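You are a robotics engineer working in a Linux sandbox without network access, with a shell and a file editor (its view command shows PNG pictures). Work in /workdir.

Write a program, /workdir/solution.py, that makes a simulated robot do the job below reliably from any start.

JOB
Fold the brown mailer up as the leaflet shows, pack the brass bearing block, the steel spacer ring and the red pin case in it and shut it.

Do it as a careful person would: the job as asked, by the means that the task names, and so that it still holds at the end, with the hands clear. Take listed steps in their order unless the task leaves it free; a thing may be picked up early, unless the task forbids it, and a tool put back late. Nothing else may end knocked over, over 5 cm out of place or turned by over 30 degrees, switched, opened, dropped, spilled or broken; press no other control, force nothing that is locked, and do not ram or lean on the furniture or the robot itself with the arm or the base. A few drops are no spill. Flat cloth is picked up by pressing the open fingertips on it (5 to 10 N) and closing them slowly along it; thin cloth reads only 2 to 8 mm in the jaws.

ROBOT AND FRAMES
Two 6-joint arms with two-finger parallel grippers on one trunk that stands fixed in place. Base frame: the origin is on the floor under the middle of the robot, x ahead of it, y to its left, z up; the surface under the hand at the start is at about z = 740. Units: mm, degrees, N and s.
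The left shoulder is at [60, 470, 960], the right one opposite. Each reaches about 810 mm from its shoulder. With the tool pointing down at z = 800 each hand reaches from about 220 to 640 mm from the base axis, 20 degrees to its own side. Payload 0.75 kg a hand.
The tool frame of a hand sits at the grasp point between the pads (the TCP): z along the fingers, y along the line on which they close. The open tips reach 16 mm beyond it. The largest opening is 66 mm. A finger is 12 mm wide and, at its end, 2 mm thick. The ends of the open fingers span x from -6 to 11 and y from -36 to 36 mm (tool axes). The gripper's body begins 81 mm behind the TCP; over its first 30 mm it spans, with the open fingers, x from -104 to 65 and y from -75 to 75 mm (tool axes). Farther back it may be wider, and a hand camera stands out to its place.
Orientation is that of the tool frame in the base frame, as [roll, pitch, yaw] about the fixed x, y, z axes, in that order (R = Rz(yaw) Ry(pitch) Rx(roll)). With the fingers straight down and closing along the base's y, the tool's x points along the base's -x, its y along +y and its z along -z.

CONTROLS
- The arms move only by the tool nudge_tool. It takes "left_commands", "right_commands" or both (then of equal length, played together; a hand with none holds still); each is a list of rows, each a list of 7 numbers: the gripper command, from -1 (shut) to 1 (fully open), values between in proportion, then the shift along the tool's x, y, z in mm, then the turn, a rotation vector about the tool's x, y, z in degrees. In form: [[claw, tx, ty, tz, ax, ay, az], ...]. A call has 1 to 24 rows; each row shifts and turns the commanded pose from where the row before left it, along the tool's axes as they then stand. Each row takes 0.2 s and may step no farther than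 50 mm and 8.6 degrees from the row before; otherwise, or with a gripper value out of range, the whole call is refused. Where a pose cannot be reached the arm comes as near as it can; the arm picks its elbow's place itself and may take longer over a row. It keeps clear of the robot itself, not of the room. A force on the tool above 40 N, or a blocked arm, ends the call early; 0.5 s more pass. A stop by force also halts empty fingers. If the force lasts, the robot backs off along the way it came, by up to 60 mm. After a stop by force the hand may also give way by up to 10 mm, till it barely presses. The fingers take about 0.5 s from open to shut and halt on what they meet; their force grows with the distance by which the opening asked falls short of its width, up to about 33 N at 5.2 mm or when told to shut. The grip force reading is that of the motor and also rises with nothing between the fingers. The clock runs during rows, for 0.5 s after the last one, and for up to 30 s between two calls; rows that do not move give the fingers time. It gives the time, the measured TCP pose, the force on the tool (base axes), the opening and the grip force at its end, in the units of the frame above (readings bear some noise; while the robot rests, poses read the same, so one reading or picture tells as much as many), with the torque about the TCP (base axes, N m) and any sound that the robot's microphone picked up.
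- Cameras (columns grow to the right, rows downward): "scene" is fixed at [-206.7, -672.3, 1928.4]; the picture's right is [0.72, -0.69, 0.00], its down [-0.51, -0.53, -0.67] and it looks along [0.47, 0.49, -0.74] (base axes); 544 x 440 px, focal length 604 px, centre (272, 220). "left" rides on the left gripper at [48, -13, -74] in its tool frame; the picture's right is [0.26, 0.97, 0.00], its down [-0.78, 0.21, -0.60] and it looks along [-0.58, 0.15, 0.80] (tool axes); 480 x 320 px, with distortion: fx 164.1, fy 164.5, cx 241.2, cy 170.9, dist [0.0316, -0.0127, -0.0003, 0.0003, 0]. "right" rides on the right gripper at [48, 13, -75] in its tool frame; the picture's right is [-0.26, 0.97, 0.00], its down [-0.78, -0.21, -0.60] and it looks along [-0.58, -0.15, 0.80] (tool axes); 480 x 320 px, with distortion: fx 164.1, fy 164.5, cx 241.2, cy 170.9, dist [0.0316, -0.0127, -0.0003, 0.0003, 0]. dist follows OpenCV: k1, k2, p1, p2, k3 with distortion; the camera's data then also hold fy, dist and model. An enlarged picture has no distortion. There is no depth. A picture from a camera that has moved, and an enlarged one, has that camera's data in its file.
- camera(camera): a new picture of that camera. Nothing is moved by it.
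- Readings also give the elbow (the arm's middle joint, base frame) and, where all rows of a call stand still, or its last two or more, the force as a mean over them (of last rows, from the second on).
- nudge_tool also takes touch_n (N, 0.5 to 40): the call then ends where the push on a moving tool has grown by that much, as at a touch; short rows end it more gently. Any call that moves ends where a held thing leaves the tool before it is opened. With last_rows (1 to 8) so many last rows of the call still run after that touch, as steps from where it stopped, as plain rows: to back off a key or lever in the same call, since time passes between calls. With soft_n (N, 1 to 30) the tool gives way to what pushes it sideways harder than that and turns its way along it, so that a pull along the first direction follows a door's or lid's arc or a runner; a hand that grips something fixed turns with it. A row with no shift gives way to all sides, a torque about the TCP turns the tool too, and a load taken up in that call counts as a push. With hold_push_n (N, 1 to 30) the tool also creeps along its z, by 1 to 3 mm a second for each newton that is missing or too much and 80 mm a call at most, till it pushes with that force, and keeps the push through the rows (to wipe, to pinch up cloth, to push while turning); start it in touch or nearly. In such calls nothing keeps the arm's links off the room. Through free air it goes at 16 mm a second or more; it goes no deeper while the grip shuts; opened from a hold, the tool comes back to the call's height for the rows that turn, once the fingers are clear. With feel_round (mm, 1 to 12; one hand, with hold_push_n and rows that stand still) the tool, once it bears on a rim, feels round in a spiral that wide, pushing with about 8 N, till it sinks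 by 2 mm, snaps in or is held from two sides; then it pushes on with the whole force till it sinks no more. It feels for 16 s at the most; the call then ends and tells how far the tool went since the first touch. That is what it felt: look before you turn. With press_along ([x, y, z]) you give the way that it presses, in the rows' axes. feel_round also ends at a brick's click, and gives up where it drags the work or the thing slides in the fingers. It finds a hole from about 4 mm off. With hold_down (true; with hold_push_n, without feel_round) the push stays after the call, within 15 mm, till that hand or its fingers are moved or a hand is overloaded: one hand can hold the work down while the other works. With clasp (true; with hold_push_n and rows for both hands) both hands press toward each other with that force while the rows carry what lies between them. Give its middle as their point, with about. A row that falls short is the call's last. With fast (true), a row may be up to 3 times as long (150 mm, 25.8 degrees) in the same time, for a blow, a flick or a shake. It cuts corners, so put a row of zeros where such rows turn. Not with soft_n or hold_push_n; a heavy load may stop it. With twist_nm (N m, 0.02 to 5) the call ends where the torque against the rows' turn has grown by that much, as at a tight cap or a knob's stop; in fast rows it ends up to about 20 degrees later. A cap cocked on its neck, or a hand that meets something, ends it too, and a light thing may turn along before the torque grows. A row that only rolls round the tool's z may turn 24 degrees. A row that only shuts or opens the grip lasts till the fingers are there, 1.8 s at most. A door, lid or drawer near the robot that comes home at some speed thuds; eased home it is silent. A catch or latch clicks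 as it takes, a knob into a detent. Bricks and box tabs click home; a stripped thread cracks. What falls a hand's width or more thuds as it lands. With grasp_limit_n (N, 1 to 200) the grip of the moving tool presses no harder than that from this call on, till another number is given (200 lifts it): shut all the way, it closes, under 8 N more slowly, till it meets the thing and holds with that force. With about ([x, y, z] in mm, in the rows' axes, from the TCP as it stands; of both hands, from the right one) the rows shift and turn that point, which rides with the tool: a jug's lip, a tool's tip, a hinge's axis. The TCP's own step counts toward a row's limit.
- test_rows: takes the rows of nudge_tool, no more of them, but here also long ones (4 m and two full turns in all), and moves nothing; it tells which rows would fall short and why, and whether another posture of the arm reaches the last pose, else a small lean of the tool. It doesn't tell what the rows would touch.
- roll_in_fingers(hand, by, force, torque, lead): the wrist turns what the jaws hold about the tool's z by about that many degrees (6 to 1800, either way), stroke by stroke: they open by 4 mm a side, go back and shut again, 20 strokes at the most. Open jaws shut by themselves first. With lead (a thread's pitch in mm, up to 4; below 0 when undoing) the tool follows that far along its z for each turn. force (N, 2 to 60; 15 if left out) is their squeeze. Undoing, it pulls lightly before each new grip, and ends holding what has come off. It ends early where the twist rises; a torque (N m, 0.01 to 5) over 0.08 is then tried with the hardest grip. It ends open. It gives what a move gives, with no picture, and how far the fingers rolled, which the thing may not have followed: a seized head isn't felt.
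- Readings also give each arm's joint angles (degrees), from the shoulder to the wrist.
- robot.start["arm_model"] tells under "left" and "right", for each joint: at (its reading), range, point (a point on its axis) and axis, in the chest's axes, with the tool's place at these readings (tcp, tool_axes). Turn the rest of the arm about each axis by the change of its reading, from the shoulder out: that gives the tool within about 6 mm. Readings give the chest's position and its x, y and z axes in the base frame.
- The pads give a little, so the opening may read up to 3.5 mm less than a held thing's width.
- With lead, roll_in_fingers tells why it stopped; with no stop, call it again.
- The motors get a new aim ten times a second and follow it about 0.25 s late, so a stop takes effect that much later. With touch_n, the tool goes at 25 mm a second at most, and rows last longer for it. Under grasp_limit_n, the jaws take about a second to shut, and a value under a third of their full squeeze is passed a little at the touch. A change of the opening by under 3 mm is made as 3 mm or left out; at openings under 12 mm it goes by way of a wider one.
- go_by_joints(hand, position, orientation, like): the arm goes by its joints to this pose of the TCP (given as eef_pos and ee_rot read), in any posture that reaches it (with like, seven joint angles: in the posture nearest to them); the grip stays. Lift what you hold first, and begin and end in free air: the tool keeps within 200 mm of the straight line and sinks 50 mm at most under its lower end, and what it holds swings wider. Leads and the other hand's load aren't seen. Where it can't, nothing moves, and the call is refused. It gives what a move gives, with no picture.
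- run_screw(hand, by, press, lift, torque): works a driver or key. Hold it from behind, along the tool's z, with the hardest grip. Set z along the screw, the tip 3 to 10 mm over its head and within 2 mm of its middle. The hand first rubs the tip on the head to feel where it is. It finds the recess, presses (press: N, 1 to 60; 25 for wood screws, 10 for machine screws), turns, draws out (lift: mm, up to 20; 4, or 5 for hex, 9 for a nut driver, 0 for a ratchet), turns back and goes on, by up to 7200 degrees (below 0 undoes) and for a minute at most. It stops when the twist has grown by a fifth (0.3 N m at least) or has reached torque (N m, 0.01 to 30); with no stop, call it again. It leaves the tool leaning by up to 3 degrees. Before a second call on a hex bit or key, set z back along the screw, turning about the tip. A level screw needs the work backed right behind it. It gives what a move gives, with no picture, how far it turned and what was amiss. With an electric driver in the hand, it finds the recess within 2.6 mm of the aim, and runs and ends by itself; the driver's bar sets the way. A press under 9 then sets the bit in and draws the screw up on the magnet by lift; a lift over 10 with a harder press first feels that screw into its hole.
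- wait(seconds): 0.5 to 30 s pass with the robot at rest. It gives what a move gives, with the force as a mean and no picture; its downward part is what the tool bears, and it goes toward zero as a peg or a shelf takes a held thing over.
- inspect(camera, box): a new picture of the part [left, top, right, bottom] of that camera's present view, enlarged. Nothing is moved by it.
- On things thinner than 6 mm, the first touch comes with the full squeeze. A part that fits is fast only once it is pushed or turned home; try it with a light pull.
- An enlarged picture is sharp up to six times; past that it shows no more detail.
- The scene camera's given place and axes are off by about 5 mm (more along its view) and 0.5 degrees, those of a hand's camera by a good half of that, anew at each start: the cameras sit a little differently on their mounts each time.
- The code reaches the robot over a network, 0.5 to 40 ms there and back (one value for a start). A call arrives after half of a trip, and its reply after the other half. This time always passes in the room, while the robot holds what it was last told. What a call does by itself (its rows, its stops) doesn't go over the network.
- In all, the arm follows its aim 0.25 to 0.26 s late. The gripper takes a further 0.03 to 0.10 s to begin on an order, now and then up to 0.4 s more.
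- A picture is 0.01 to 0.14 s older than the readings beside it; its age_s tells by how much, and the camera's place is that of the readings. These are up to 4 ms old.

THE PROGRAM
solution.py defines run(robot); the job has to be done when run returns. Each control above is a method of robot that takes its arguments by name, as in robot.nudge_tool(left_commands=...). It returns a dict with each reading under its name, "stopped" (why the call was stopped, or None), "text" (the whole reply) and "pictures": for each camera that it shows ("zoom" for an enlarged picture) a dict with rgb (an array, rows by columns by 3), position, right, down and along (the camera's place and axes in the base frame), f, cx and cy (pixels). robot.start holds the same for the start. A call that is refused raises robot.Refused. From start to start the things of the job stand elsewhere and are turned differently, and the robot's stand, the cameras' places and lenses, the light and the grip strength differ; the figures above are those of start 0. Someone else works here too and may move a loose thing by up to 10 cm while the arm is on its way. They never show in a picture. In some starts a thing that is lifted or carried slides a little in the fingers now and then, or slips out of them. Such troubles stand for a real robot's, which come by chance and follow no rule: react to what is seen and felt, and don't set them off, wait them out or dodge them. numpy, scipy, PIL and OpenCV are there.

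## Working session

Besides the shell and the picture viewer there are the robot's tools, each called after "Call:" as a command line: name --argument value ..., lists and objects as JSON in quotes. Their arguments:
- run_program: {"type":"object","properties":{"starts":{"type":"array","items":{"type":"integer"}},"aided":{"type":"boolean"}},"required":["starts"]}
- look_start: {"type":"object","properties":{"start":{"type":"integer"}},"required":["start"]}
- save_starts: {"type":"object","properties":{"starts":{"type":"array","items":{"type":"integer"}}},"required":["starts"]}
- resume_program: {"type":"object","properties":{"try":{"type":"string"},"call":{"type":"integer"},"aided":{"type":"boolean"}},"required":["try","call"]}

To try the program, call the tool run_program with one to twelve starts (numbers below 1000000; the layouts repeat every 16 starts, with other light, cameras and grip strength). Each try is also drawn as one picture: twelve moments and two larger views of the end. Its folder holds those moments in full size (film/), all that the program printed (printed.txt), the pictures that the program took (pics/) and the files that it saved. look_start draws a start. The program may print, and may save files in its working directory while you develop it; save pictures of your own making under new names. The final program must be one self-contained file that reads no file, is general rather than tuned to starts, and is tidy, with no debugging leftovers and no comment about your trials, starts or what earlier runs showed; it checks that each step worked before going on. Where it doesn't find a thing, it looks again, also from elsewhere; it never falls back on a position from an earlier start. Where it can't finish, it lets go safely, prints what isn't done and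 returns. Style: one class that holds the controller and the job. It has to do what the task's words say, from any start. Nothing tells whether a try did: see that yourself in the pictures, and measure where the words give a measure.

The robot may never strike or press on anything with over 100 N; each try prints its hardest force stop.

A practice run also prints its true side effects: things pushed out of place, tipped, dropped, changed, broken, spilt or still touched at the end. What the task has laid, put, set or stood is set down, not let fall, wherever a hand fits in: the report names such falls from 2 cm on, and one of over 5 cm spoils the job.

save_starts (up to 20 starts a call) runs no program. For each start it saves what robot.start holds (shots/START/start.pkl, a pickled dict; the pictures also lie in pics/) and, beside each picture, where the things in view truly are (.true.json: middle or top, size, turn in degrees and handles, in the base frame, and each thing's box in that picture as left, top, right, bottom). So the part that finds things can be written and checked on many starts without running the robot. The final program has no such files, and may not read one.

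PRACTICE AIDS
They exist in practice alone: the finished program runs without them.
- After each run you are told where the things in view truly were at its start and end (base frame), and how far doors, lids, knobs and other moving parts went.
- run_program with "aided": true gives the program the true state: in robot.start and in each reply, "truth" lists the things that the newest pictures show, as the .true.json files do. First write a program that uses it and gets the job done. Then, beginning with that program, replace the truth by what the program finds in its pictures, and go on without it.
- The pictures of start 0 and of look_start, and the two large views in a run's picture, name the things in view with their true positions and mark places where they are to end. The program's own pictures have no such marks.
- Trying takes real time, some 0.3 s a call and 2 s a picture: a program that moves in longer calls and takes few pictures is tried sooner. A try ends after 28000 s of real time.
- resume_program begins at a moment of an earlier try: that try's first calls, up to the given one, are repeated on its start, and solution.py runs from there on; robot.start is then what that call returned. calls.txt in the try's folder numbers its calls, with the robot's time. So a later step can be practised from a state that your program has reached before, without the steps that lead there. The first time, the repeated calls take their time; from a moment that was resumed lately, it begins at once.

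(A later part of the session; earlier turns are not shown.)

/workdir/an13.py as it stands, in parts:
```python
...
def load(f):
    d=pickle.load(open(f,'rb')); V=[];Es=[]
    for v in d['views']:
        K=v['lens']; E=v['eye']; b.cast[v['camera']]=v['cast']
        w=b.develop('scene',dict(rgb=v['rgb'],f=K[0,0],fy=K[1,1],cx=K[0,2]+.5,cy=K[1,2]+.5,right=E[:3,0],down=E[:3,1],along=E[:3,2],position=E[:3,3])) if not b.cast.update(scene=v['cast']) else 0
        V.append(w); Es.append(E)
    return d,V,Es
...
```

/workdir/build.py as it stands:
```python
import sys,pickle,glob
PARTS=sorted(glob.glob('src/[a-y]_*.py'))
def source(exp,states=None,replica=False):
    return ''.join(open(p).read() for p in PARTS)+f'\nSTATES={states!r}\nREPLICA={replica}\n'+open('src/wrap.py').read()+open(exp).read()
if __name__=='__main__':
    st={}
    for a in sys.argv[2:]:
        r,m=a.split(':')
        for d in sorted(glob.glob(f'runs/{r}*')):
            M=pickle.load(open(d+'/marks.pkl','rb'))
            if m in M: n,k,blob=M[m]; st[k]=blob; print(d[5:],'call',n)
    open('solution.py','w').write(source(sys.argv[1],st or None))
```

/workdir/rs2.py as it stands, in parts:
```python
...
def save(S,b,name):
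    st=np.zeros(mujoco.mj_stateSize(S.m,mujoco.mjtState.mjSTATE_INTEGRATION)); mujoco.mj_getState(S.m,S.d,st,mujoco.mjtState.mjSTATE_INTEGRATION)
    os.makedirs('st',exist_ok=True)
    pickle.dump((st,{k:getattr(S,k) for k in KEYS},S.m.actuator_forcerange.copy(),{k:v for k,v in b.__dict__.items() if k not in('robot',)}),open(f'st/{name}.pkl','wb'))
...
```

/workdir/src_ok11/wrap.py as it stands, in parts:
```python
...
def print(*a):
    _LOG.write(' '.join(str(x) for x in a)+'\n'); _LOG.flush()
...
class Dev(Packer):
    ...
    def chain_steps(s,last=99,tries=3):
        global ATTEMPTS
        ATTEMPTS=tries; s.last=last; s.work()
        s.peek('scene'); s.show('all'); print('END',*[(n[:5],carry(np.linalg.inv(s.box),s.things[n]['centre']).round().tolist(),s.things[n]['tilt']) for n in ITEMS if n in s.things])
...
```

View /workdir/pics/b.png

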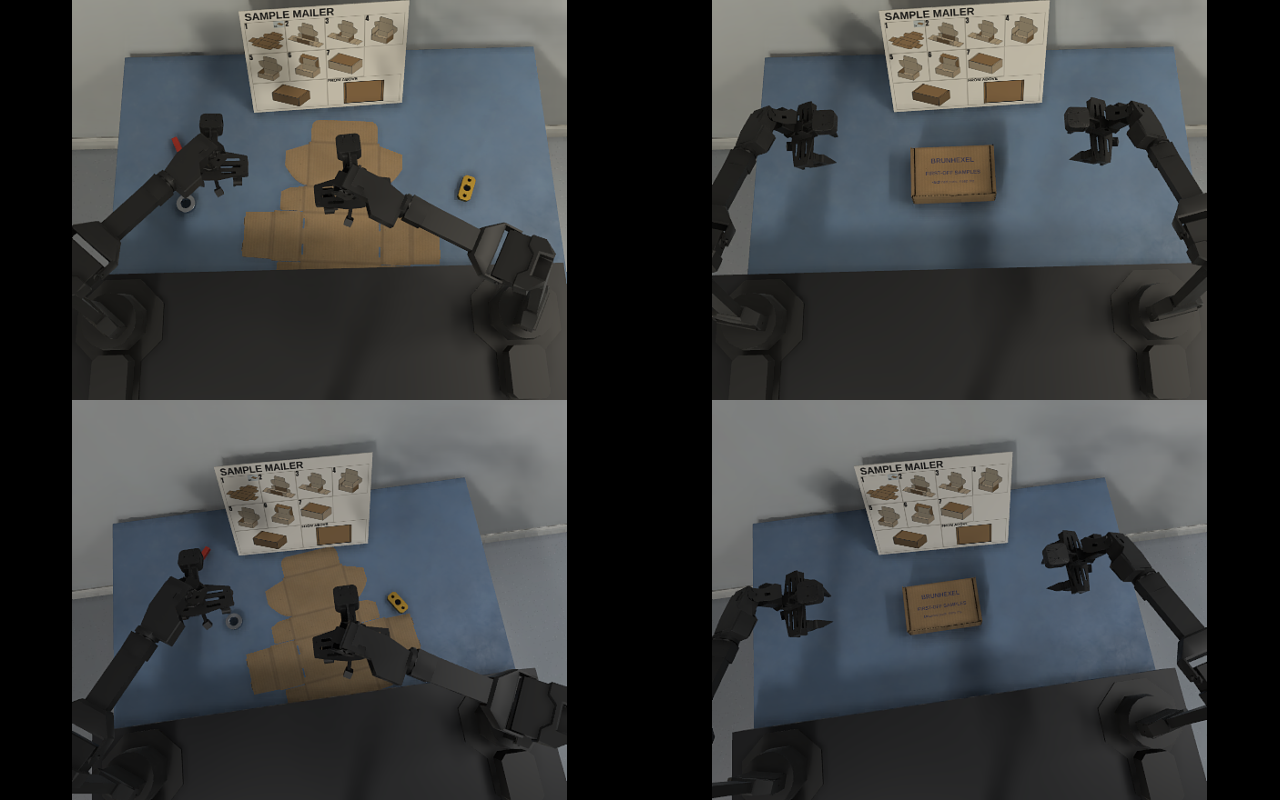

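```bash
cd /workdir && python3 - <<'E'
import cv2,glob,numpy as np,json
end={236:(800,-67),237:(751,43),238:(794,-58),239:(749,61),240:(804,73),241:(752,-103),242:(752,22),243:(744,-24),244:(749,-31),245:(754,-4),246:(752,49),247:(745,-38)}
for s,(x,y) in end.items():
    d=f'runs/078_start{s}'
    c=json.load(open(d+'/pics/000_scene.json'))
    fs=sorted(glob.glob(d+'/film/*.png'))
    k=400/440; ox=(640-544*k)/2
    def rect(f):
        v,u=np.mgrid[-110:110:.5,-170:170:.5]
        P=np.dstack([x+v*.59,y+u,873+v*.81])-c['position']
        z=P@c['along']; m=np.dstack([ox+k*(c['cx']+c['f']*(P@c['right'])/z),k*(c['cy']+c['f']*(P@c['down'])/z)]).astype(np.float32)
        g=cv2.remap(cv2.imread(f,0),m,None,cv2.INTER_CUBIC).astype(np.float32)
        return g-cv2.GaussianBlur(g,(0,0),12)
    ref=rect(fs[1])[40:-40,40:-40]; out=[]
    for f in fs:
        r=cv2.matchTemplate(rect(f),ref,cv2.TM_CCOEFF_NORMED); _,sc,_,p=cv2.minMaxLoc(r)
        out.append(f"{(p[0]-40)/2:.1f},{(p[1]-40)/2:.1f}" if sc>.5 else '-')
    print(s,*out)
E
```

```text
236 0.0,0.0 0.0,0.0 0.0,0.0 0.0,0.0 0.0,0.0 0.0,0.0 -7.5,7.0 -7.5,7.0 -7.5,7.0 -7.5,7.0 -7.5,7.0 -7.5,7.0
237 0.0,0.0 0.0,0.0 0.0,0.0 0.0,0.0 0.0,0.0 0.0,0.0 0.0,0.5 0.0,0.5 0.0,0.5 0.0,0.5 0.0,0.5 -0.5,0.5
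238 0.0,0.0 0.0,0.0 0.0,0.0 0.0,0.0 0.0,0.0 0.0,0.0 0.0,0.0 0.0,0.0 0.0,0.0 0.0,0.0 0.0,0.0 0.0,0.0
239 0.0,0.0 0.0,0.0 0.0,0.0 0.0,0.0 0.0,0.0 0.0,0.0 -0.5,1.0 -0.5,1.0 -0.5,1.0 -0.5,1.0 -0.5,1.0 -0.5,1.5
240 0.0,0.0 0.0,0.0 0.0,0.0 0.0,0.0 0.0,0.0 0.0,0.0 -1.5,4.0 -1.5,4.0 -1.5,4.0 -1.5,4.0 -1.5,4.0 -2.0,4.0
241 0.0,0.0 0.0,0.0 0.0,0.0 0.0,0.0 0.0,0.0 0.0,0.0 -3.5,2.5 -3.5,2.5 -3.5,2.5 -3.5,2.5 -3.5,2.5 -3.5,3.0
242 0.0,0.0 0.0,0.0 0.0,0.0 0.0,0.0 0.0,0.0 0.0,0.0 0.0,0.0 0.0,0.0 0.0,0.0 0.0,0.0 0.0,0.0 0.0,0.0
243 0.0,0.0 0.0,0.0 0.0,0.0 0.0,0.0 0.0,0.5 0.0,0.5 -0.5,2.0 -0.5,2.0 -0.5,2.0 -0.5,2.0 -0.5,2.0 -0.5,2.0
244 0.0,0.0 0.0,0.0 0.0,0.0 0.0,0.0 0.0,0.0 0.0,0.0 -5.0,6.0 -5.0,5.5 -5.0,5.5 -4.5,5.5 -4.5,5.5 -4.5,5.5
245 0.0,0.0 0.0,0.0 0.0,0.0 0.0,0.0 0.0,0.0 0.0,0.0 0.0,0.0 0.0,0.5 0.0,0.0 0.0,0.0 0.0,0.0 0.0,0.5
246 0.0,0.0 0.0,0.0 0.0,0.0 0.0,0.0 0.0,0.0 0.0,0.0 -1.0,3.0 -1.0,3.0 -1.0,3.0 -1.0,3.0 -1.0,3.0 -1.0,3.0
247 0.0,0.0 0.0,0.0 0.0,0.0 0.0,0.0 0.0,0.0 0.0,0.0 -0.5,0.5 -0.5,0.5 -0.5,0.5 -0.5,0.5 -0.5,0.5 -0.5,1.0
```

```bash
cd /workdir && cat > lf2.py <<'E'
"""dev: when does the leaflet move? lf2.py run_dir x y"""
import cv2,glob,numpy as np,json,sys,os
d=sys.argv[1]; x,y=map(float,sys.argv[2:4])
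c0=json.load(open(d+'/pics/000_scene.json'))
fs=sorted(glob.glob(d+'/pics/*_scene.png')+glob.glob(d+'/pics/*_zoom.png'))
def rect(f):
    j=f[:-3]+'json'; c=json.load(open(j)) if os.path.exists(j) else c0
    v,u=np.mgrid[-150:40:.5,-170:170:.5]
    P=np.dstack([x+v*.59,y+u,873+v*.81])-c['position']
    z=P@c['along']; m=np.dstack([c['cx']+c['f']*(P@c['right'])/z,c['cy']+c['f']*(P@c['down'])/z]).astype(np.float32)
    g=cv2.remap(cv2.imread(f,0),m,None,cv2.INTER_CUBIC).astype(np.float32)
    g=cv2.GaussianBlur(g,(0,0),3)
    return g-cv2.GaussianBlur(g,(0,0),12)
ref=rect([f for f in fs if 'scene' in f][1])[40:-40,40:-40]
for f in fs:
    r=cv2.matchTemplate(rect(f),ref,cv2.TM_CCOEFF_NORMED); _,sc,_,p=cv2.minMaxLoc(r)
    print(f.split('/')[-1][:-4],f"{(p[0]-40)/2:.1f},{(p[1]-40)/2:.1f} ({sc:.2f})",end=' | ')
E
python3 lf2.py runs/078_start236 800 -67; echo; sed -n 120,200p runs/078_start236/calls.txt | cut -c1-110; ls runs/078_start236/film
```

```text
000_scene 0.0,0.0 (0.99) | 003_zoom 0.0,0.0 (0.28) | 004_zoom -1.0,-0.5 (0.14) | 007_scene 0.0,0.0 (1.00) | 008_zoom -1.0,-0.5 (0.33) | 117_zoom -0.5,-0.5 (0.28) | 137_zoom -0.5,0.0 (0.26) | 157_zoom -0.5,-0.5 (0.27) | 167_zoom -1.0,-0.5 (0.26) | 189_zoom -0.5,-0.5 (0.27) | 210_zoom -0.5,0.0 (0.85) | 224_zoom -0.5,0.0 (0.78) | 239_zoom -0.5,-0.5 (0.77) | 251_zoom -0.5,-0.5 (0.76) | 254_zoom -0.5,0.0 (0.74) | 265_zoom -7.5,6.5 (0.63) | 276_zoom -7.0,6.5 (0.65) | 301_zoom -7.0,6.5 (0.65) | 312_zoom -7.0,6.5 (0.65) | 337_zoom -7.0,6.5 (0.65) | 351_zoom -7.0,6.5 (0.65) | 361_zoom -7.0,6.5 (0.64) | 370_zoom -7.0,6.5 (0.65) | 395_zoom -7.0,6.5 (0.66) | 410_zoom -7.0,6.5 (0.66) | 419_zoom -7.0,6.5 (0.65) | 429_zoom -7.0,6.5 (0.65) | 452_zoom -7.0,6.5 (0.66) | 465_zoom -7.0,6.5 (0.66) | 573_zoom -7.0,6.5 (0.69) | 590_zoom -7.0,6.5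 (0.70) | 606_zoom -7.0,6.5 (0.70) | 622_zoom -7.0,6.5 (0.71) | 636_zoom -7.0,6.5 (0.68) | 649_zoom -7.0,6.5 (0.70) | 
120 151.0 s nudge_tool
121 152.4 s nudge_tool
122 153.1 s nudge_tool
123 154.5 s nudge_tool
124 155.4 s nudge_tool
125 156.4 s nudge_tool
126 157.3 s nudge_tool
127 158.7 s nudge_tool
128 160.4 s nudge_tool
129 162.8 s go_by_joints
130 165.1 s go_by_joints
131 166.7 s nudge_tool
132 167.4 s nudge_tool
133 167.5 s inspect
134 167.5 s camera
135 167.6 s camera
136 168.9 s nudge_tool
137 171.9 s nudge_tool
138 174.2 s nudge_tool
139 175.2 s nudge_tool
140 176.1 s nudge_tool
141 177.4 s nudge_tool
142 177.4 s inspect
143 177.5 s camera
144 178.3 s nudge_tool
145 181.2 s nudge_tool
146 183.2 s nudge_tool
147 184.2 s nudge_tool
148 186.5 s nudge_tool
149 189.1 s nudge_tool
150 190.2 s nudge_tool
151 191.9 s nudge_tool
152 194.3 s nudge_tool
153 195.5 s nudge_tool
154 197.4 s nudge_tool
155 198.2 s nudge_tool
156 199.1 s nudge_tool
157 200.3 s nudge_tool
158 201.0 s nudge_tool
159 206.0 s nudge_tool
160 206.9 s nudge_tool
161 208.1 s nudge_tool
162 208.1 s inspect
163 208.2 s camera
164 211.2 s nudge_tool
165 213.8 s nudge_tool
166 216.8 s nudge_tool
167 218.9 s nudge_tool
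168 220.5 s nudge_tool
169 222.8 s nudge_tool
170 225.6 s nudge_tool
171 228.9 s nudge_tool
172 236.5 s wait
173 239.4 s nudge_tool
174 242.0 s nudge_tool
175 243.8 s nudge_tool
176 249.0 s nudge_tool
177 250.5 s nudge_tool
178 251.3 s nudge_tool
179 251.3 s inspect
180 251.3 s camera
181 251.4 s camera
182 252.4 s nudge_tool
183 257.4 s nudge_tool
184 259.0 s nudge_tool
185 260.4 s nudge_tool
186 262.1 s nudge_tool
187 265.7 s nudge_tool
188 267.4 s nudge_tool
189 268.1 s nudge_tool
190 270.0 s nudge_tool
191 272.0 s nudge_tool
192 272.0 s inspect
193 272.1 s camera
194 273.9 s nudge_tool
195 275.9 s nudge_tool
196 277.5 s nudge_tool
197 279.8 s nudge_tool
198 281.4 s nudge_tool
199 285.0 s nudge_tool
200 287.0 s nudge_tool
00_0s.png
01_39s.png
02_74s.png
03_110s.png
04_159s.png
05_223s.png
06_344s.png
07_476s.png
08_622s.png
09_728s.png
10_853s.png
11_958s.png
```

```bash
cd /workdir && sed -n 200,235p runs/078_start236/calls.txt | tr '\n' ';'; python3 - <<'E'
from PIL import Image
d='/workdir/runs/078_start236/pics/'
S=Image.new('RGB',(3*544,2*440))
for i,n in enumerate(['224','239','251','254','265','276']):
    S.paste(Image.open(d+n+'_zoom.png').convert('RGB').resize((544,440)).point(lambda v:min(255,int(255*(v/255)**.7))),((i%3)*544,(i//3)*440))
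S.save('/workdir/pics/b.png')
E
```

```text
200 287.0 s nudge_tool;201 287.7 s nudge_tool;202 288.7 s nudge_tool;203 289.7 s nudge_tool;204 290.4 s nudge_tool;205 291.2 s nudge_tool;206 291.2 s inspect;207 291.3 s camera;208 293.9 s nudge_tool;209 295.1 s nudge_tool;210 297.0 s nudge_tool;211 298.2 s nudge_tool;212 299.9 s nudge_tool;213 300.7 s nudge_tool;214 301.6 s nudge_tool;215 302.9 s nudge_tool;216 303.6 s nudge_tool;217 303.6 s inspect;218 303.7 s camera;219 307.8 s nudge_tool;220 307.8 s inspect;221 307.8 s camera;222 309.9 s nudge_tool;223 326.4 s wait;224 329.2 s nudge_tool;225 331.5 s nudge_tool;226 333.4 s nudge_tool;227 337.2 s nudge_tool;228 337.9 s nudge_tool;229 338.0 s inspect;230 338.0 s camera;231 338.1 s camera;232 339.0 s nudge_tool;233 343.8 s nudge_tool;234 345.3 s nudge_tool;235 346.9 s nudge_tool;
```

View /workdir/pics/b.png

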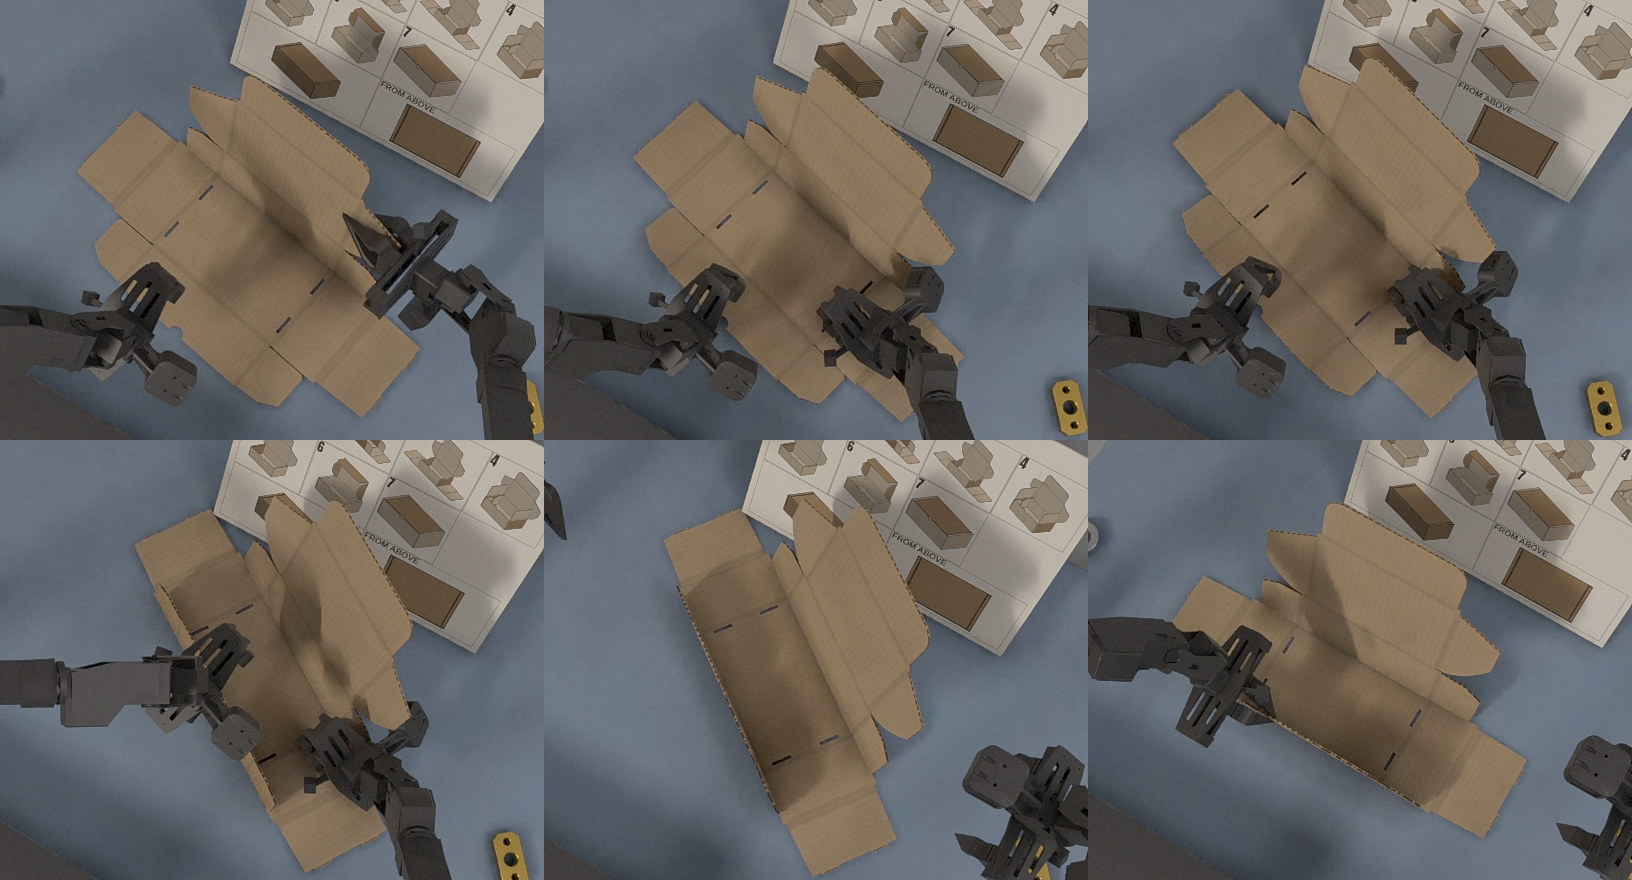

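```bash
cd /workdir && cat src/wrap.py | head -90; grep -n "" runs/077_start229/printed.txt | sed -n 20,50p | cut -c1-200
```

```text
import pickle, sys, traceback
np.set_printoptions(precision=1,suppress=True,linewidth=250)
_LOG=open('log.txt','w') if not REPLICA else sys.stdout
def print(*a):
    _LOG.write(' '.join(str(x) for x in a)+'\n'); _LOG.flush()
TRUE={'front wall':'front','back wall':'back','lid':'lid','tuck flap':'tuck'}
SHORT={'front':'F','back':'B','lid':'lid','tuck':'tk'}
for _s in HANDS:
    for _n,_m,_k in (('outer wall','outer','O'),('wall top','top','T'),('inner wall','inner','I'),('front ear','front ear','fe'),('back ear','back ear','be'),('lid wing','wing','w')):
        TRUE[_s+' '+_n]=_s+' '+_m; SHORT[_s+' '+_m]=_s[0]+_k
class Dev(Packer):
    VERB=1; clicks=0
    def __init__(s,robot):
        key=(round(robot.start.get('time',-1),1),)+tuple(np.round(robot.start.get('left_eef_pos',[0])))
        s.marks={}; s.views=[]
        if STATES:
            k=min(STATES,key=lambda k:np.abs(np.array(k[1:])-key[1:]).sum()+abs(k[0]-key[0])); s.__dict__.update(pickle.loads(STATES[k])); s.robot=robot; s.now=robot.start
            s.overview['rgb']=np.zeros(s.overview['rgb'],np.uint8)
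            if 'push' not in s.__dict__: s.push={h:np.zeros(3) for h in HANDS}; s.strain={h:np.zeros(6) for h in HANDS}
        else:
            s.n=0; s.true={}; s.things={}; s.tch={}; s.tilt=0; s.miss=0; s.stage='start'; super().__init__(robot); s.note(robot.start)
    def note(s,r):
        for k,v in r.get('touched',{}).items():
            if '_fing' not in k[0] or k[1].startswith(('left_','right_')):
                if s.__dict__.setdefault('hits',{}).get(k,-9)<s.n-4: print('   HIT',s.n,s.caller(),k,round(v,1))
                s.hits[k]=s.n
            else: s.tch[k]=max(v,s.tch.get(k,0))
        for t in r.get('truth') or []:
            n=t['name']
            if n=='brown mailer': s.true.update(x=t['centre'][0],y=t['centre'][1],yaw=(t['yaw']+90+180)%360-180); s.tilt=t['tilt']; s.lift=t['centre'][2]-741.4
            elif n.startswith('brown mailer ') and 'now' in t: s.true[TRUE[n[13:]]]=t['now']
            elif 'centre' in t:
                o=s.things.get(n); s.things[n]=t
                if o and n!=s.__dict__.get('load') and np.linalg.norm(np.subtract(o['centre'],t['centre']))>(12 if n in ITEMS else 2) and s.VERB: print('   MOVED',s.n,n[:5],o['centre'],t['centre'],t['yaw'],t['tilt'])
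        if r.get('stopped'): print('STOPPED',r['stopped'][:150])
        if s.VERB>2 and 'left_eef_pos' in r: print('TEXT',{k:v for k,v in r.items() if not k.startswith(('left_','right_','truth','pictures','chest','text'))},r['text'][:r['text'].find('left_eef_pos')][:600])
        for k in r:
            if not k.startswith(('left_','right_','truth','pictures','chest','text','time','stopped','touched','arm_model','taken')) and 'times;' not in k and 'joints allow' not in k and 'stops so' not in k: print('   NOTE',s.n,k,str(r[k])[:150])
    def caller(s): return '>'.join(f'{f.name}:{f.lineno}' for f in traceback.extract_stack()[:-3] if f.name not in ('<module>','run','runsim','experiment','move','call','note'))
    def note_miss(s,hand,miss):
        s.miss=max(s.miss,miss)
        P=carry(s.aim[hand],[(x,y,z) for x,ys,zs in ((0,(-36,36),(0,)),(-34,(-77,77),(-89,-116)),(29,(-77,77),(-89,-116)),(-115,(-23,23),(-106,-151)),(75,(-25,25),(-80,-105)),(-35,(-35,35),(-230,)),(35,(-35,35),(-230,))) for y in ys for z in zs])
        P=P[(np.abs(P[:,1])<310)&(P[:,2]<1010)]
        if len(P):
            c=(645+(P[:,2]-740)*.73-P[:,0]).min()*.81
            if c<s.__dict__.get('near',(22,))[0]: s.near=(round(c),hand[0],s.n,[f.name for f in traceback.extract_stack() if f.name not in ('<module>','run','runsim','experiment','move','call','note','perform','rows_for','note_miss','work','chain_steps')][-3:])
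    def call(s,c,**a):
        r=super().call(c,**a); s.n+=1; s.note(r); return r
    def mark(s,name):
        if type(name) is int: s.done=name+1; name=str(name)
        s.call('wait',seconds=.5); s.stage=name
        if 'near' in s.__dict__: print('   NEAR',*s.__dict__.pop('near'))
        if REPLICA: print('MARK',name,s.n); return
        d={k:v for k,v in s.__dict__.items() if k not in ('robot','marks','now','views')}; d['overview']=dict(d['overview'],rgb=d['overview']['rgb'].shape)
        s.marks[name]=(s.n,(round(s.now['time'],1),)+tuple(float(v) for v in np.round(s.now['left_eef_pos'])),pickle.dumps(d)); pickle.dump(s.marks,open('marks.pkl','wb')); print('MARK',name,s.n,'t',s.now['time'])
    def fmt(s,d,every=False):
        old=s.__dict__.setdefault('shown',{}); ks=[k for k in HINGES if abs(d.get(k,0)-(0 if every else old.get(k,0)))>1.5]; old.update({k:d.get(k,0) for k in ks})
        return ' '.join(f'{SHORT[k]}{d[k]:.0f}' for k in ks)
    def show(s,tag,*hands):
        o=f'{s.n:3d} {tag:9s}'; B=np.linalg.inv(s.box)
        for h in hands:
            p=carry(B,s.where(h)[:3,3]); o+=f" {h[0]}{p.round().astype(int)} e{p-carry(B,s.aim[h][:3,3])} f{np.round(B[:3,:3]@s.now[h+'_contact_force']).astype(int)} g{s.now[h+'_grip_width']:.0f}".replace('  ',' ').replace('[ ','[')
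            if s.VERB>1: o+=f" q{s.read_angles(h).round().astype(int)}".replace('  ',' ').replace('  ',' ').replace('[ ','[')
        if 'x' in s.true:
            c=carry(B,[s.true['x'],s.true['y'],0]); o+=f" box({c[0]:.0f},{c[1]:.0f},{s.true['yaw']-s.shape['yaw']:.0f})"+(f' tilt{s.tilt:.0f}' if s.tilt>1.5 else '')+' '+s.fmt(s.true,tag=='all')
        if s.miss>1: o+=f' MISS{s.miss:.0f}'
        if s.tch and s.VERB>1: o+='\n        '+' '.join(f"{k[0][0]}{k[0][k[0].find('_'):]}>{k[1]}:{v:.1f}" for k,v in s.tch.items())
        s.tch={}; s.miss=0; print(o)
    def snap(s,half=200,at=(0,0,40)):
        if not REPLICA: s.view('scene',carry(s.box,at),half)
    def peek(s,*cams):
        if not REPLICA:
            for c in cams: s.call('camera',camera=c)
    def misfit(s,*a): s.mf=super().misfit(*a); return s.mf
    def fit_mailer(s,views,**k):
        s.mf=9; r=super().fit_mailer(views,**k); d=dict(zip({'x':0,'y':0,'yaw':0}|k,s.doubt))
        print(f'{s.n:3d} fit {s.mf:.2f}',' '.join(f"{SHORT.get(n,n)} {s.shape[n]:.0f}({s.shape[n]-s.true.get(n,np.nan):+.0f}"+(f"~{d[n]:.0f})" if d[n]>1.5 else ")") for n in d))
        if not r or s.mf>0.12: pickle.dump(dict(views=[dict(camera=v['camera'],lens=v['lens'],rgb=v['rgb'],eye=s.eye(v),cast=s.cast[v['camera']]) for v in views],shape=s.shape,true=s.true),open(f'fit{s.n:03d}.pkl','wb'))
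        return r
    def true_item(s,n): t=s.things[n]; return np.array([*t['centre'][:2],t['yaw']],float)
    def keep(s,view,tag):
        s.kept=s.__dict__.get('kept',0)+1
        pickle.dump(dict(tag=tag,camera=view['camera'],lens=view['lens'],rgb=view['rgb'],eye=s.eye(view),cast=s.cast[view['camera']],things=s.things,true=s.true),open(f'view{s.n:03d}.pkl','wb'))
    def spot(s,name,*views):
        if REPLICA: s.items[name]=s.true_item(name); return True
        r=super().spot(name,*views); t=s.things.get(name)
        if not r:
            for v in views[-1:]: s.keep(v,name)
        if t and (not r or np.abs((s.items[name]-s.true_item(name))[:2]).max()>9 or t['tilt']>5): print('   spot',s.n,name[:5],r,s.items.get(name),t['centre'],t['yaw'],t['tilt'])
```

```bash
cd /workdir && cat rs2.py; cat clr.py; ls dev st; cat dev/all.py; cat dev/l3.py
```

```text
"""dev: replica with saved stage states.  rs2.py exp.py [from-mark] [simparams] [filmparams]"""
import sys,time,warnings,pickle,os; warnings.filterwarnings('ignore')
from sim import *
from build import source
KEYS=('top','rest','latched','cmd','qc','gc','aim','gaim','off','ncall','t0')
def save(S,b,name):
    st=np.zeros(mujoco.mj_stateSize(S.m,mujoco.mjtState.mjSTATE_INTEGRATION)); mujoco.mj_getState(S.m,S.d,st,mujoco.mjtState.mjSTATE_INTEGRATION)
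    os.makedirs('st',exist_ok=True)
    pickle.dump((st,{k:getattr(S,k) for k in KEYS},S.m.actuator_forcerange.copy(),{k:v for k,v in b.__dict__.items() if k not in('robot',)}),open(f'st/{name}.pkl','wb'))
def runsim(exp,mark='',start=0,seed=0,keep=True,**par):
    g={}; exec(compile(source(exp,None,True),'src','exec'),g); S=Sim(start,seed,**par); t=time.time()
    Dev=g['Dev']; b=Dev(S); m0=Dev.mark
    if mark:
        st,k,fr,d=pickle.load(open(f'st/{mark}.pkl','rb')); mujoco.mj_setState(S.m,S.d,st,mujoco.mjtState.mjSTATE_INTEGRATION); S.__dict__.update(k); S.m.actuator_forcerange[:]=fr; b.__dict__.update(d); S.crease(); mujoco.mj_forward(S.m,S.d)
    else: b.survey()
    def mk(s,n):
        m0(s,n)
        if keep: save(S,s,n)
    Dev.mark=mk
    try: g['experiment'](b)
    except Exception:
        import traceback; print(traceback.format_exc()[-500:])
    print('sim',round(b.now['time']),'real',round(time.time()-t,1)); return S,b
if __name__=='__main__':
    a=sys.argv+['']*3
    kw=dict(at=(285,0,0),brk=.6)|eval('dict(%s)'%a[3]); fk=eval('dict(%s)'%a[4])
    S,b=runsim(a[1],a[2],**kw)
    if fk: S.film('pics/f.png',**fk)
"""dev: clearance of hand poses in the replica"""
import warnings; warnings.filterwarnings('ignore')
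from ik import *
import sim,mujoco
S=sim.Sim(0,at=(450,0,0)); m,d=S.m,S.d
SH={'front':'F','back':'B','lid':'lid','tuck':'tuck'}
for _s in HANDS:
    for n,k in (('outer','O'),('top','T'),('inner','I'),('front ear','fe'),('back ear','be'),('wing','w')): SH[_s+' '+n]=_s[0]+k
GR={h:[i for i,n in enumerate(S.gname) if n.startswith(h+'_') and not n.endswith(('_base','_upper'))] for h in HANDS}
ENV=[i for i,n in enumerate(S.gname) if n in sim.PAN or n in ('table','margin','leaflet')]
def put(shape,qs,grips):
    d.joint('floor').qpos=[shape['x']/1e3,shape['y']/1e3,.7414,cos(shape['yaw']/2),0,0,sin(shape['yaw']/2)]
    for n,k in SH.items(): d.joint(k).qpos=np.radians(shape.get(n,0))
    for h,q in qs.items():
        d.qpos[S.qi[h]]=np.radians(q)
        for k in (1,-1): d.joint(f'{h}g{k}').qpos=grips.get(h,0)/2000
def gaps(h,exempt=(),cap=30):
    o=[]
    for i in GR[h]:
        for j in ENV+GR[OTHER[h]]:
            if '_fing' in S.gname[i] and S.gname[j] in exempt: continue
            if np.linalg.norm(d.geom_xpos[i]-d.geom_xpos[j])-m.geom_rbound[i]-m.geom_rbound[j]>cap/1e3: continue
            g=mujoco.mj_geomDistance(m,d,i,j,cap/1e3,None)*1e3
            if g<cap-.01: o.append((round(g),S.gname[i].split('_')[1]+'>'+S.gname[j]))
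    return sorted(o)
def margin(h,q):
    r=b.arm[h]['range']; return min((q-r[:,0]).min(),(r[:,1]-q).min(),q[4]-12,q[2]-48)
def evaluate(h,steps,other=None,cap=25,verbose=False):
    """steps: (pose, shape changes, grip, exempt panels)"""
    qo=b.posture(OTHER[h],other if other is not None else b.standby(OTHER[h])); worst=[]; q=None
    for P,sh,g,ex in steps:
        try: q,miss=(b.posture(h,P),0) if q is None else b.solve(h,P,q)
        except Trouble: return -99
        put(b.shape|sh,{h:q,OTHER[h]:qo},{h:g}); G=gaps(h,ex,cap)
        worst.append(min([cap,margin(h,q)-3*miss]+[x[0] for x in G]))
        if verbose: print('  ',carry(np.linalg.inv(b.box),P[:3,3]).round(),q.round(),G[:4])
    return min(worst)+.15*np.mean(worst)
def search(f,x,sig,n=300,seed=0):
    r=np.random.default_rng(seed); x=np.array(x,float); best=f(x)
    for i in range(n):
        y=np.round(x+r.normal(0,1,len(x))*sig*r.choice([1,.4,.15])*(r.random(len(x))<.6)); v=f(y)
        if v>best: x,best=y,v
    return x,best
dev:
a1.py
all.py
base.py
e1.py
e2.py
h1.py
h2.py
l1.py
l2.py
l3.py
r1.py
r2.py
syn.py
synth.py
x1.py
x2.py
x3.py
x4.py
x5.py
x6.py
x7.py
x8.py
x9.py

st:
1.pkl
2.pkl
3.pkl
4.pkl
5.pkl
6.pkl
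B.pkl
D.pkl
E.pkl
F.pkl
G.pkl
H.pkl
I.pkl
K.pkl
def experiment(b): b.chain_steps()
import os
def synth(b,at=(450,0,0),rest={},**ang):
    import mujoco
    S=b.robot
    b.retire(*HANDS)
    j=S.m.joint('floor').qposadr[0]; S.d.qpos[j:j+7]=[at[0]/1000,at[1]/1000,.7415,np.cos(np.radians(at[2]/2)),0,0,np.sin(np.radians(at[2]/2))]; S.d.qvel[:]=0
    S.d.qpos[S.hq]=0; S.rest[:]=0; S.top[:]=0
    for n,a in ang.items():
        i=S.H.index(n); S.d.qpos[S.hq[i]]=np.radians(a); S.rest[i]=np.radians(rest.get(n,a)); S.top[i]=S.rest[i]/.5
    M=frame(rotation(at[2]*Z),(at[0],at[1],740))
    for n,p in PLACES.items():
        j=S.m.body(n).jntadr[0]; j=S.m.jnt_qposadr[j]; S.d.qpos[j:j+7]=[*(carry(M,(*p,12.5))/1000),1,0,0,0]
    S.latched={'l':True,'r':True}
    S.crease(); mujoco.mj_forward(S.m,S.d); b.call('wait',seconds=1); b.shape.update(b.true)
def experiment(b):
    global STEER
    STEER=float(os.environ.get('ST',STEER)); lid=float(os.environ.get('LID',42))
    synth(b,eval(os.environ.get('AT','(450,0,0)')),dict(lw=55,rw=55,lid=min(lid,float(os.environ.get('REST',42)))),F=90,B=90,lfe=90,lbe=90,rfe=90,rbe=90,lO=90,rO=90,lT=90,rT=90,lI=90,rI=90,lid=lid,tuck=48,lw=89,rw=89)
    import mujoco
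    global LMIN,AZ
    LMIN=float(os.environ.get('LMIN',10)); AZ=float(os.environ.get('AZ',100))
    S=b.robot; run0=S.run; gl=[i for i,n in enumerate(S.gname) if n.startswith('left_')]; gr=[i for i,n in enumerate(S.gname) if n.startswith('right_')]; gap=[(99,)]
    def run1(*a,**k):
        run0(*a,**k); gap[0]=min(gap[0],min((round(1000*mujoco.mj_geomDistance(S.m,S.d,i,j,.1,None) or 99),S.gname[i],S.gname[j],b.n) for i in gl for j in gr))
    S.run=run1
    b.show('all'); b.VERB=int(os.environ.get('V',1))
    try: b.shut_lid()
    except Trouble as e: print(e)
    b.show('all'); print('GAP',gap[0],b.__dict__.get('near'))
```

```bash
cd /workdir && ls runs/077_start229; for d in runs/077_*; do echo "$d: $(awk '/^MARK 5 /{f=1} /^MARK 6 /{f=0} f' $d/log.txt | grep ' fit ' | sed -E 's/.* x ([0-9]+)\(.* y (-?[0-9]+)\(.* yaw (-?[0-9]+)\([^)]*\)( F ([0-9]+))?.*/\1,\2,\3 F\5/' | tr '\n' '|')"; done; awk '/^MARK 5 /{f=1} /^MARK 7 /{f=0} f' runs/077_start229/log.txt | cut -c1-170; sed -n 90,140p src/wrap.py | cut -c1-220
```

```text
calls.txt
film
film.png
log.txt
marks.pkl
pics
printed.txt
solution.py
runs/077_start224: 455,-16,-11 F|460,-20,-13 F9|469,-16,-13 F17|512,-33,-34 F|510,-27,-36 F82|
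runs/077_start225: 453,-18,-10 F|460,-20,-13 F8|466,-18,-15 F17|498,-26,-30 F|497,-24,-32 F89|
runs/077_start226: 458,-17,-11 F|464,-21,-13 F10|473,-21,-14 F18|495,-25,-25 F|493,-24,-26 F88|
runs/077_start227: 457,-16,-11 F|463,-21,-13 F8|473,-18,-15 F16|494,-24,-26 F|493,-22,-27 F90|
runs/077_start228: 456,-20,-11 F|463,-22,-13 F10|472,-19,-14 F18|494,-24,-24 F|493,-21,-26 F88|
runs/077_start229: 456,-17,-10 F|463,-22,-12 F8|472,-19,-13 F16|496,-24,-24 F|494,-22,-26 F90|
runs/077_start230: 459,-17,-11 F|467,-19,-13 F10|473,-16,-14 F18|495,-23,-24 F|493,-21,-26 F81|
runs/077_start231: 459,-15,-11 F|464,-19,-14 F9|472,-17,-14 F17|489,-19,-23 F|492,-19,-25 F84|
runs/077_start232: 459,-17,-11 F|464,-21,-14 F11|473,-19,-15 F16|493,-24,-24 F|494,-21,-26 F86|
runs/077_start233: 458,-17,-11 F|464,-20,-13 F11|473,-16,-15 F18|497,-22,-26 F|494,-19,-27 F81|
runs/077_start234: 457,-16,-11 F|464,-22,-13 F9|473,-18,-15 F16|501,-26,-30 F|506,-24,-35 F83|
runs/077_start235: 460,-18,-11 F|467,-19,-13 F8|476,-17,-14 F16|514,-27,-33 F|513,-22,-36 F83|
MARK 5 170 t 229.5
182 fit 0.03 x 456(+4) y -17(+1) yaw -10(+1)
184 tipped    l[-123  25  80] e[-2.6 -1.3 2.7] f[-3 8 2] g66 r[152 -79 123] e[-0.1 -0.1 1.6] f[-11 -4  5] g2 box(-3,-1,-1) tilt7 B62 lid-1 lw9
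196 fit 0.04 x 463(+5) y -22(+1) yaw -12(+1) F 8(-2)
198 broken    l[-96 23 36] e[-2.8 0.6 -5.3] f[0 -1 3] g66 r[-28 -74  5] e[2.6 1.2 0.5] f[1 1 11] g0 box(1,-5,-4) F19 B74
208 fit 0.06 x 472(+4) y -19(+1) yaw -13(-0) F 16(-0)
209 132       l[-4 21 60] e[-1.1 -0.8 0.5] f[-14  9  4] g66 r[25 -96  4] e[3.9 -0.2 0. ] f[0 -1 16] g0 box(21,-2,-11) F100
211 fit 0.09 x 496(+4) y -24(+2) yaw -24(+0)
213 152       l[1 11 45] e[-8.8 -10.9 -0.8] f[-24  8 10] g66 r[19 -95  4] e[4.8 0.1 0. ] f[-1 0 14] g0 box(0,-2,-1) F141 lfe-10 rfe-10
215 held      l[2 11 44] e[-7.1 -11.3 -1.5] f[-14  3  8] g66 r[19 -95  4] e[4.8 0.1 -0.6] f[1 0 15] g0 box(0,-2,-1) F144 lfe-19 rfe-19
223 fit 0.03 x 494(+3) y -22(+1) yaw -26(-0) F 90(+4) B 72(-1)
MARK 6 224 t 312.7
231 clamp     l[-74 55 52] e[-2.6 3.5 -3.1] f[-3 4 14] g2 box(-6,3,-1) F84 B72 lfe-7 rfe-7
233 fit 0.03 x 447(+3) y 4(+1) yaw -0(+1) F 77(-7)
239 front ear r[-36 -77 19] e[3. -4.8 0.7] f[-7 -6 4] g0 box(-3,-1,-1) rfe137
246 back ear  r[37 -77 24] e[1. 0.3 1.6] f[-8 -7 4] g0 box(-3,-1,-1) B69 rfe80 rbe137
256 fit 0.02 x 447(+3) y 5(+2) yaw -0(-0) F 87(+2) B 69(-1) rfe 82(+1~7) rbe 82(+1)
        if t and (not r or np.abs((s.items[name]-s.true_item(name))[:2]).max()>9 or t['tilt']>5): print('   spot',s.n,name[:5],r,s.items.get(name),t['centre'],t['yaw'],t['tilt'])
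        return r
    def skip(s,k): return k<s.__dict__.get('done',0) or k>s.last or (REPLICA and k==0)
    def debug(s,k):
        e=sys.exc_info()[1]; print('TROUBLE',k,'@',[f'{f.name}:{f.lineno}' for f in traceback.extract_tb(e.__traceback__)][1:4]); s.peek('scene'); s.show('all',*HANDS); s.snap()
    def chain_steps(s,last=99,tries=3):
        global ATTEMPTS
        ATTEMPTS=tries; s.last=last; s.work()
        s.peek('scene'); s.show('all'); print('END',*[(n[:5],carry(np.linalg.inv(s.box),s.things[n]['centre']).round().tolist(),s.things[n]['tilt']) for n in ITEMS if n in s.things])
    if REPLICA:
        def survey(s):
            s.shape.update(s.true); s.items={n:s.true_item(n) for n in ITEMS}
            for h in HANDS: s.swing(h,s.standby(h))
        def view(s,*a): pass
        def glance(s,*a,**k): s.shape.update(s.true); return {n:.1 for n in s.shape}
        def look(s,*a,**k):
            s.retire(*HANDS); s.shape.update(s.true); return {n:.1 for n in s.shape}
def run(robot):
    b=Dev(robot)
    try: experiment(b)
    except Exception: print(traceback.format_exc()[-900:])
    print('time',b.now['time'])
    return b if REPLICA else None
```

```bash
cd /workdir; grep -n "leaflet\|mu_t\|mu_f\|def __init__\|brk" sim.py | cut -c1-260; cat > dev/f0.py <<'E'
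def experiment(b): b.chain_steps(5)
E
time python3 rs2.py dev/f0.py "" "keep=True,mu_t=.35" | tail -8 | cut -c1-200; grep -n "def raise_front" -A44 src/d_job.py | grep -n "#dev\|show" | cut -c1-160
```

```text
30:DEF=dict(k=.5,alpha=.52,y0=8,lim=138,limT=102,mu_t=.6,mu_c=.5,mu_f=.9,dens=.2,brk=.6,hid=0,fric=.008,latch=1.)
34:    def __init__(s,start,seed=0,**par):
56:                W+=f'<body name="{h}_f{k}" gravcomp="1"><joint name="{h}g{k}" type="slide" axis="0 {k} 0" range="0 .033" damping="60" armature=".3"/><geom name="{h}_fing{k}" type="mesh" mesh="{h}f{k}" {ct} mass=".01" {fr(P["mu_f"],3)} condim="4" rgba=".25 .
78:        W+=f'<geom name="table" type="box" size=".45 .7 .05" pos=".45 0 .69" contype="8" conaffinity="7" {fr(P["mu_t"],2)} rgba=".3 .42 .6 1"/>'
81:        W+='<geom name="leaflet" type="box" size=".002 .2 .14" pos=".76 -.08 .85" euler="0 .6 0" contype="8" conaffinity="7" rgba=".9 .9 .9 1"/>'
100:        a=np.degrees(s.top); k=P['brk']*np.interp(a,[0,35,90,180],[1,1,.6,.6])/np.radians(np.maximum(.48*a+6.3,12))*s.hl
   HIT 38 chain_steps:1723>work:1596>raise_back:968>lift_back:958>perform:317 ('right_bracket', 'rw') 1.5
 39 pinch     l[37 81 147] e[3.8 1.4 1.7] f[9 -4 -7] g3 r[-10 -87  3] e[-0.5 -0.4 -0.1] f[2 0 16] g-2 box(4,-2,-2) B104 lid1 lw5
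 43 147       l[-55 78 90] e[2.1 -2.2 8.3] f[6 -3 9] g3 box(-1,-7,0) B138 lid11 lbe-9 lw0 rbe-9
MARK 5 51
The mailer is folded, packed and shut.
 51 all       box(0,0,0) B78 lid6 lw12
END ('steel', [207.0, 452.0, 8.0], np.float64(0.0013025813300405985)) ('brass', [97.0, -502.0, 8.0], np.float64(0.0)) ('red p', [111.0, 501.0, 9.0], np.float64(0.0))
sim 89 real 14.5
27:273-            self.peek('scene'); self.show('tipped', *HANDS)
36:282-            self.peek('scene'); self.show('broken', *HANDS)
41:287-        self.show('132', *HANDS)
45:291-        self.peek('scene'); self.show('152', *HANDS)
real	0m15.230s
user	0m15.003s
sys	0m0.074s
```

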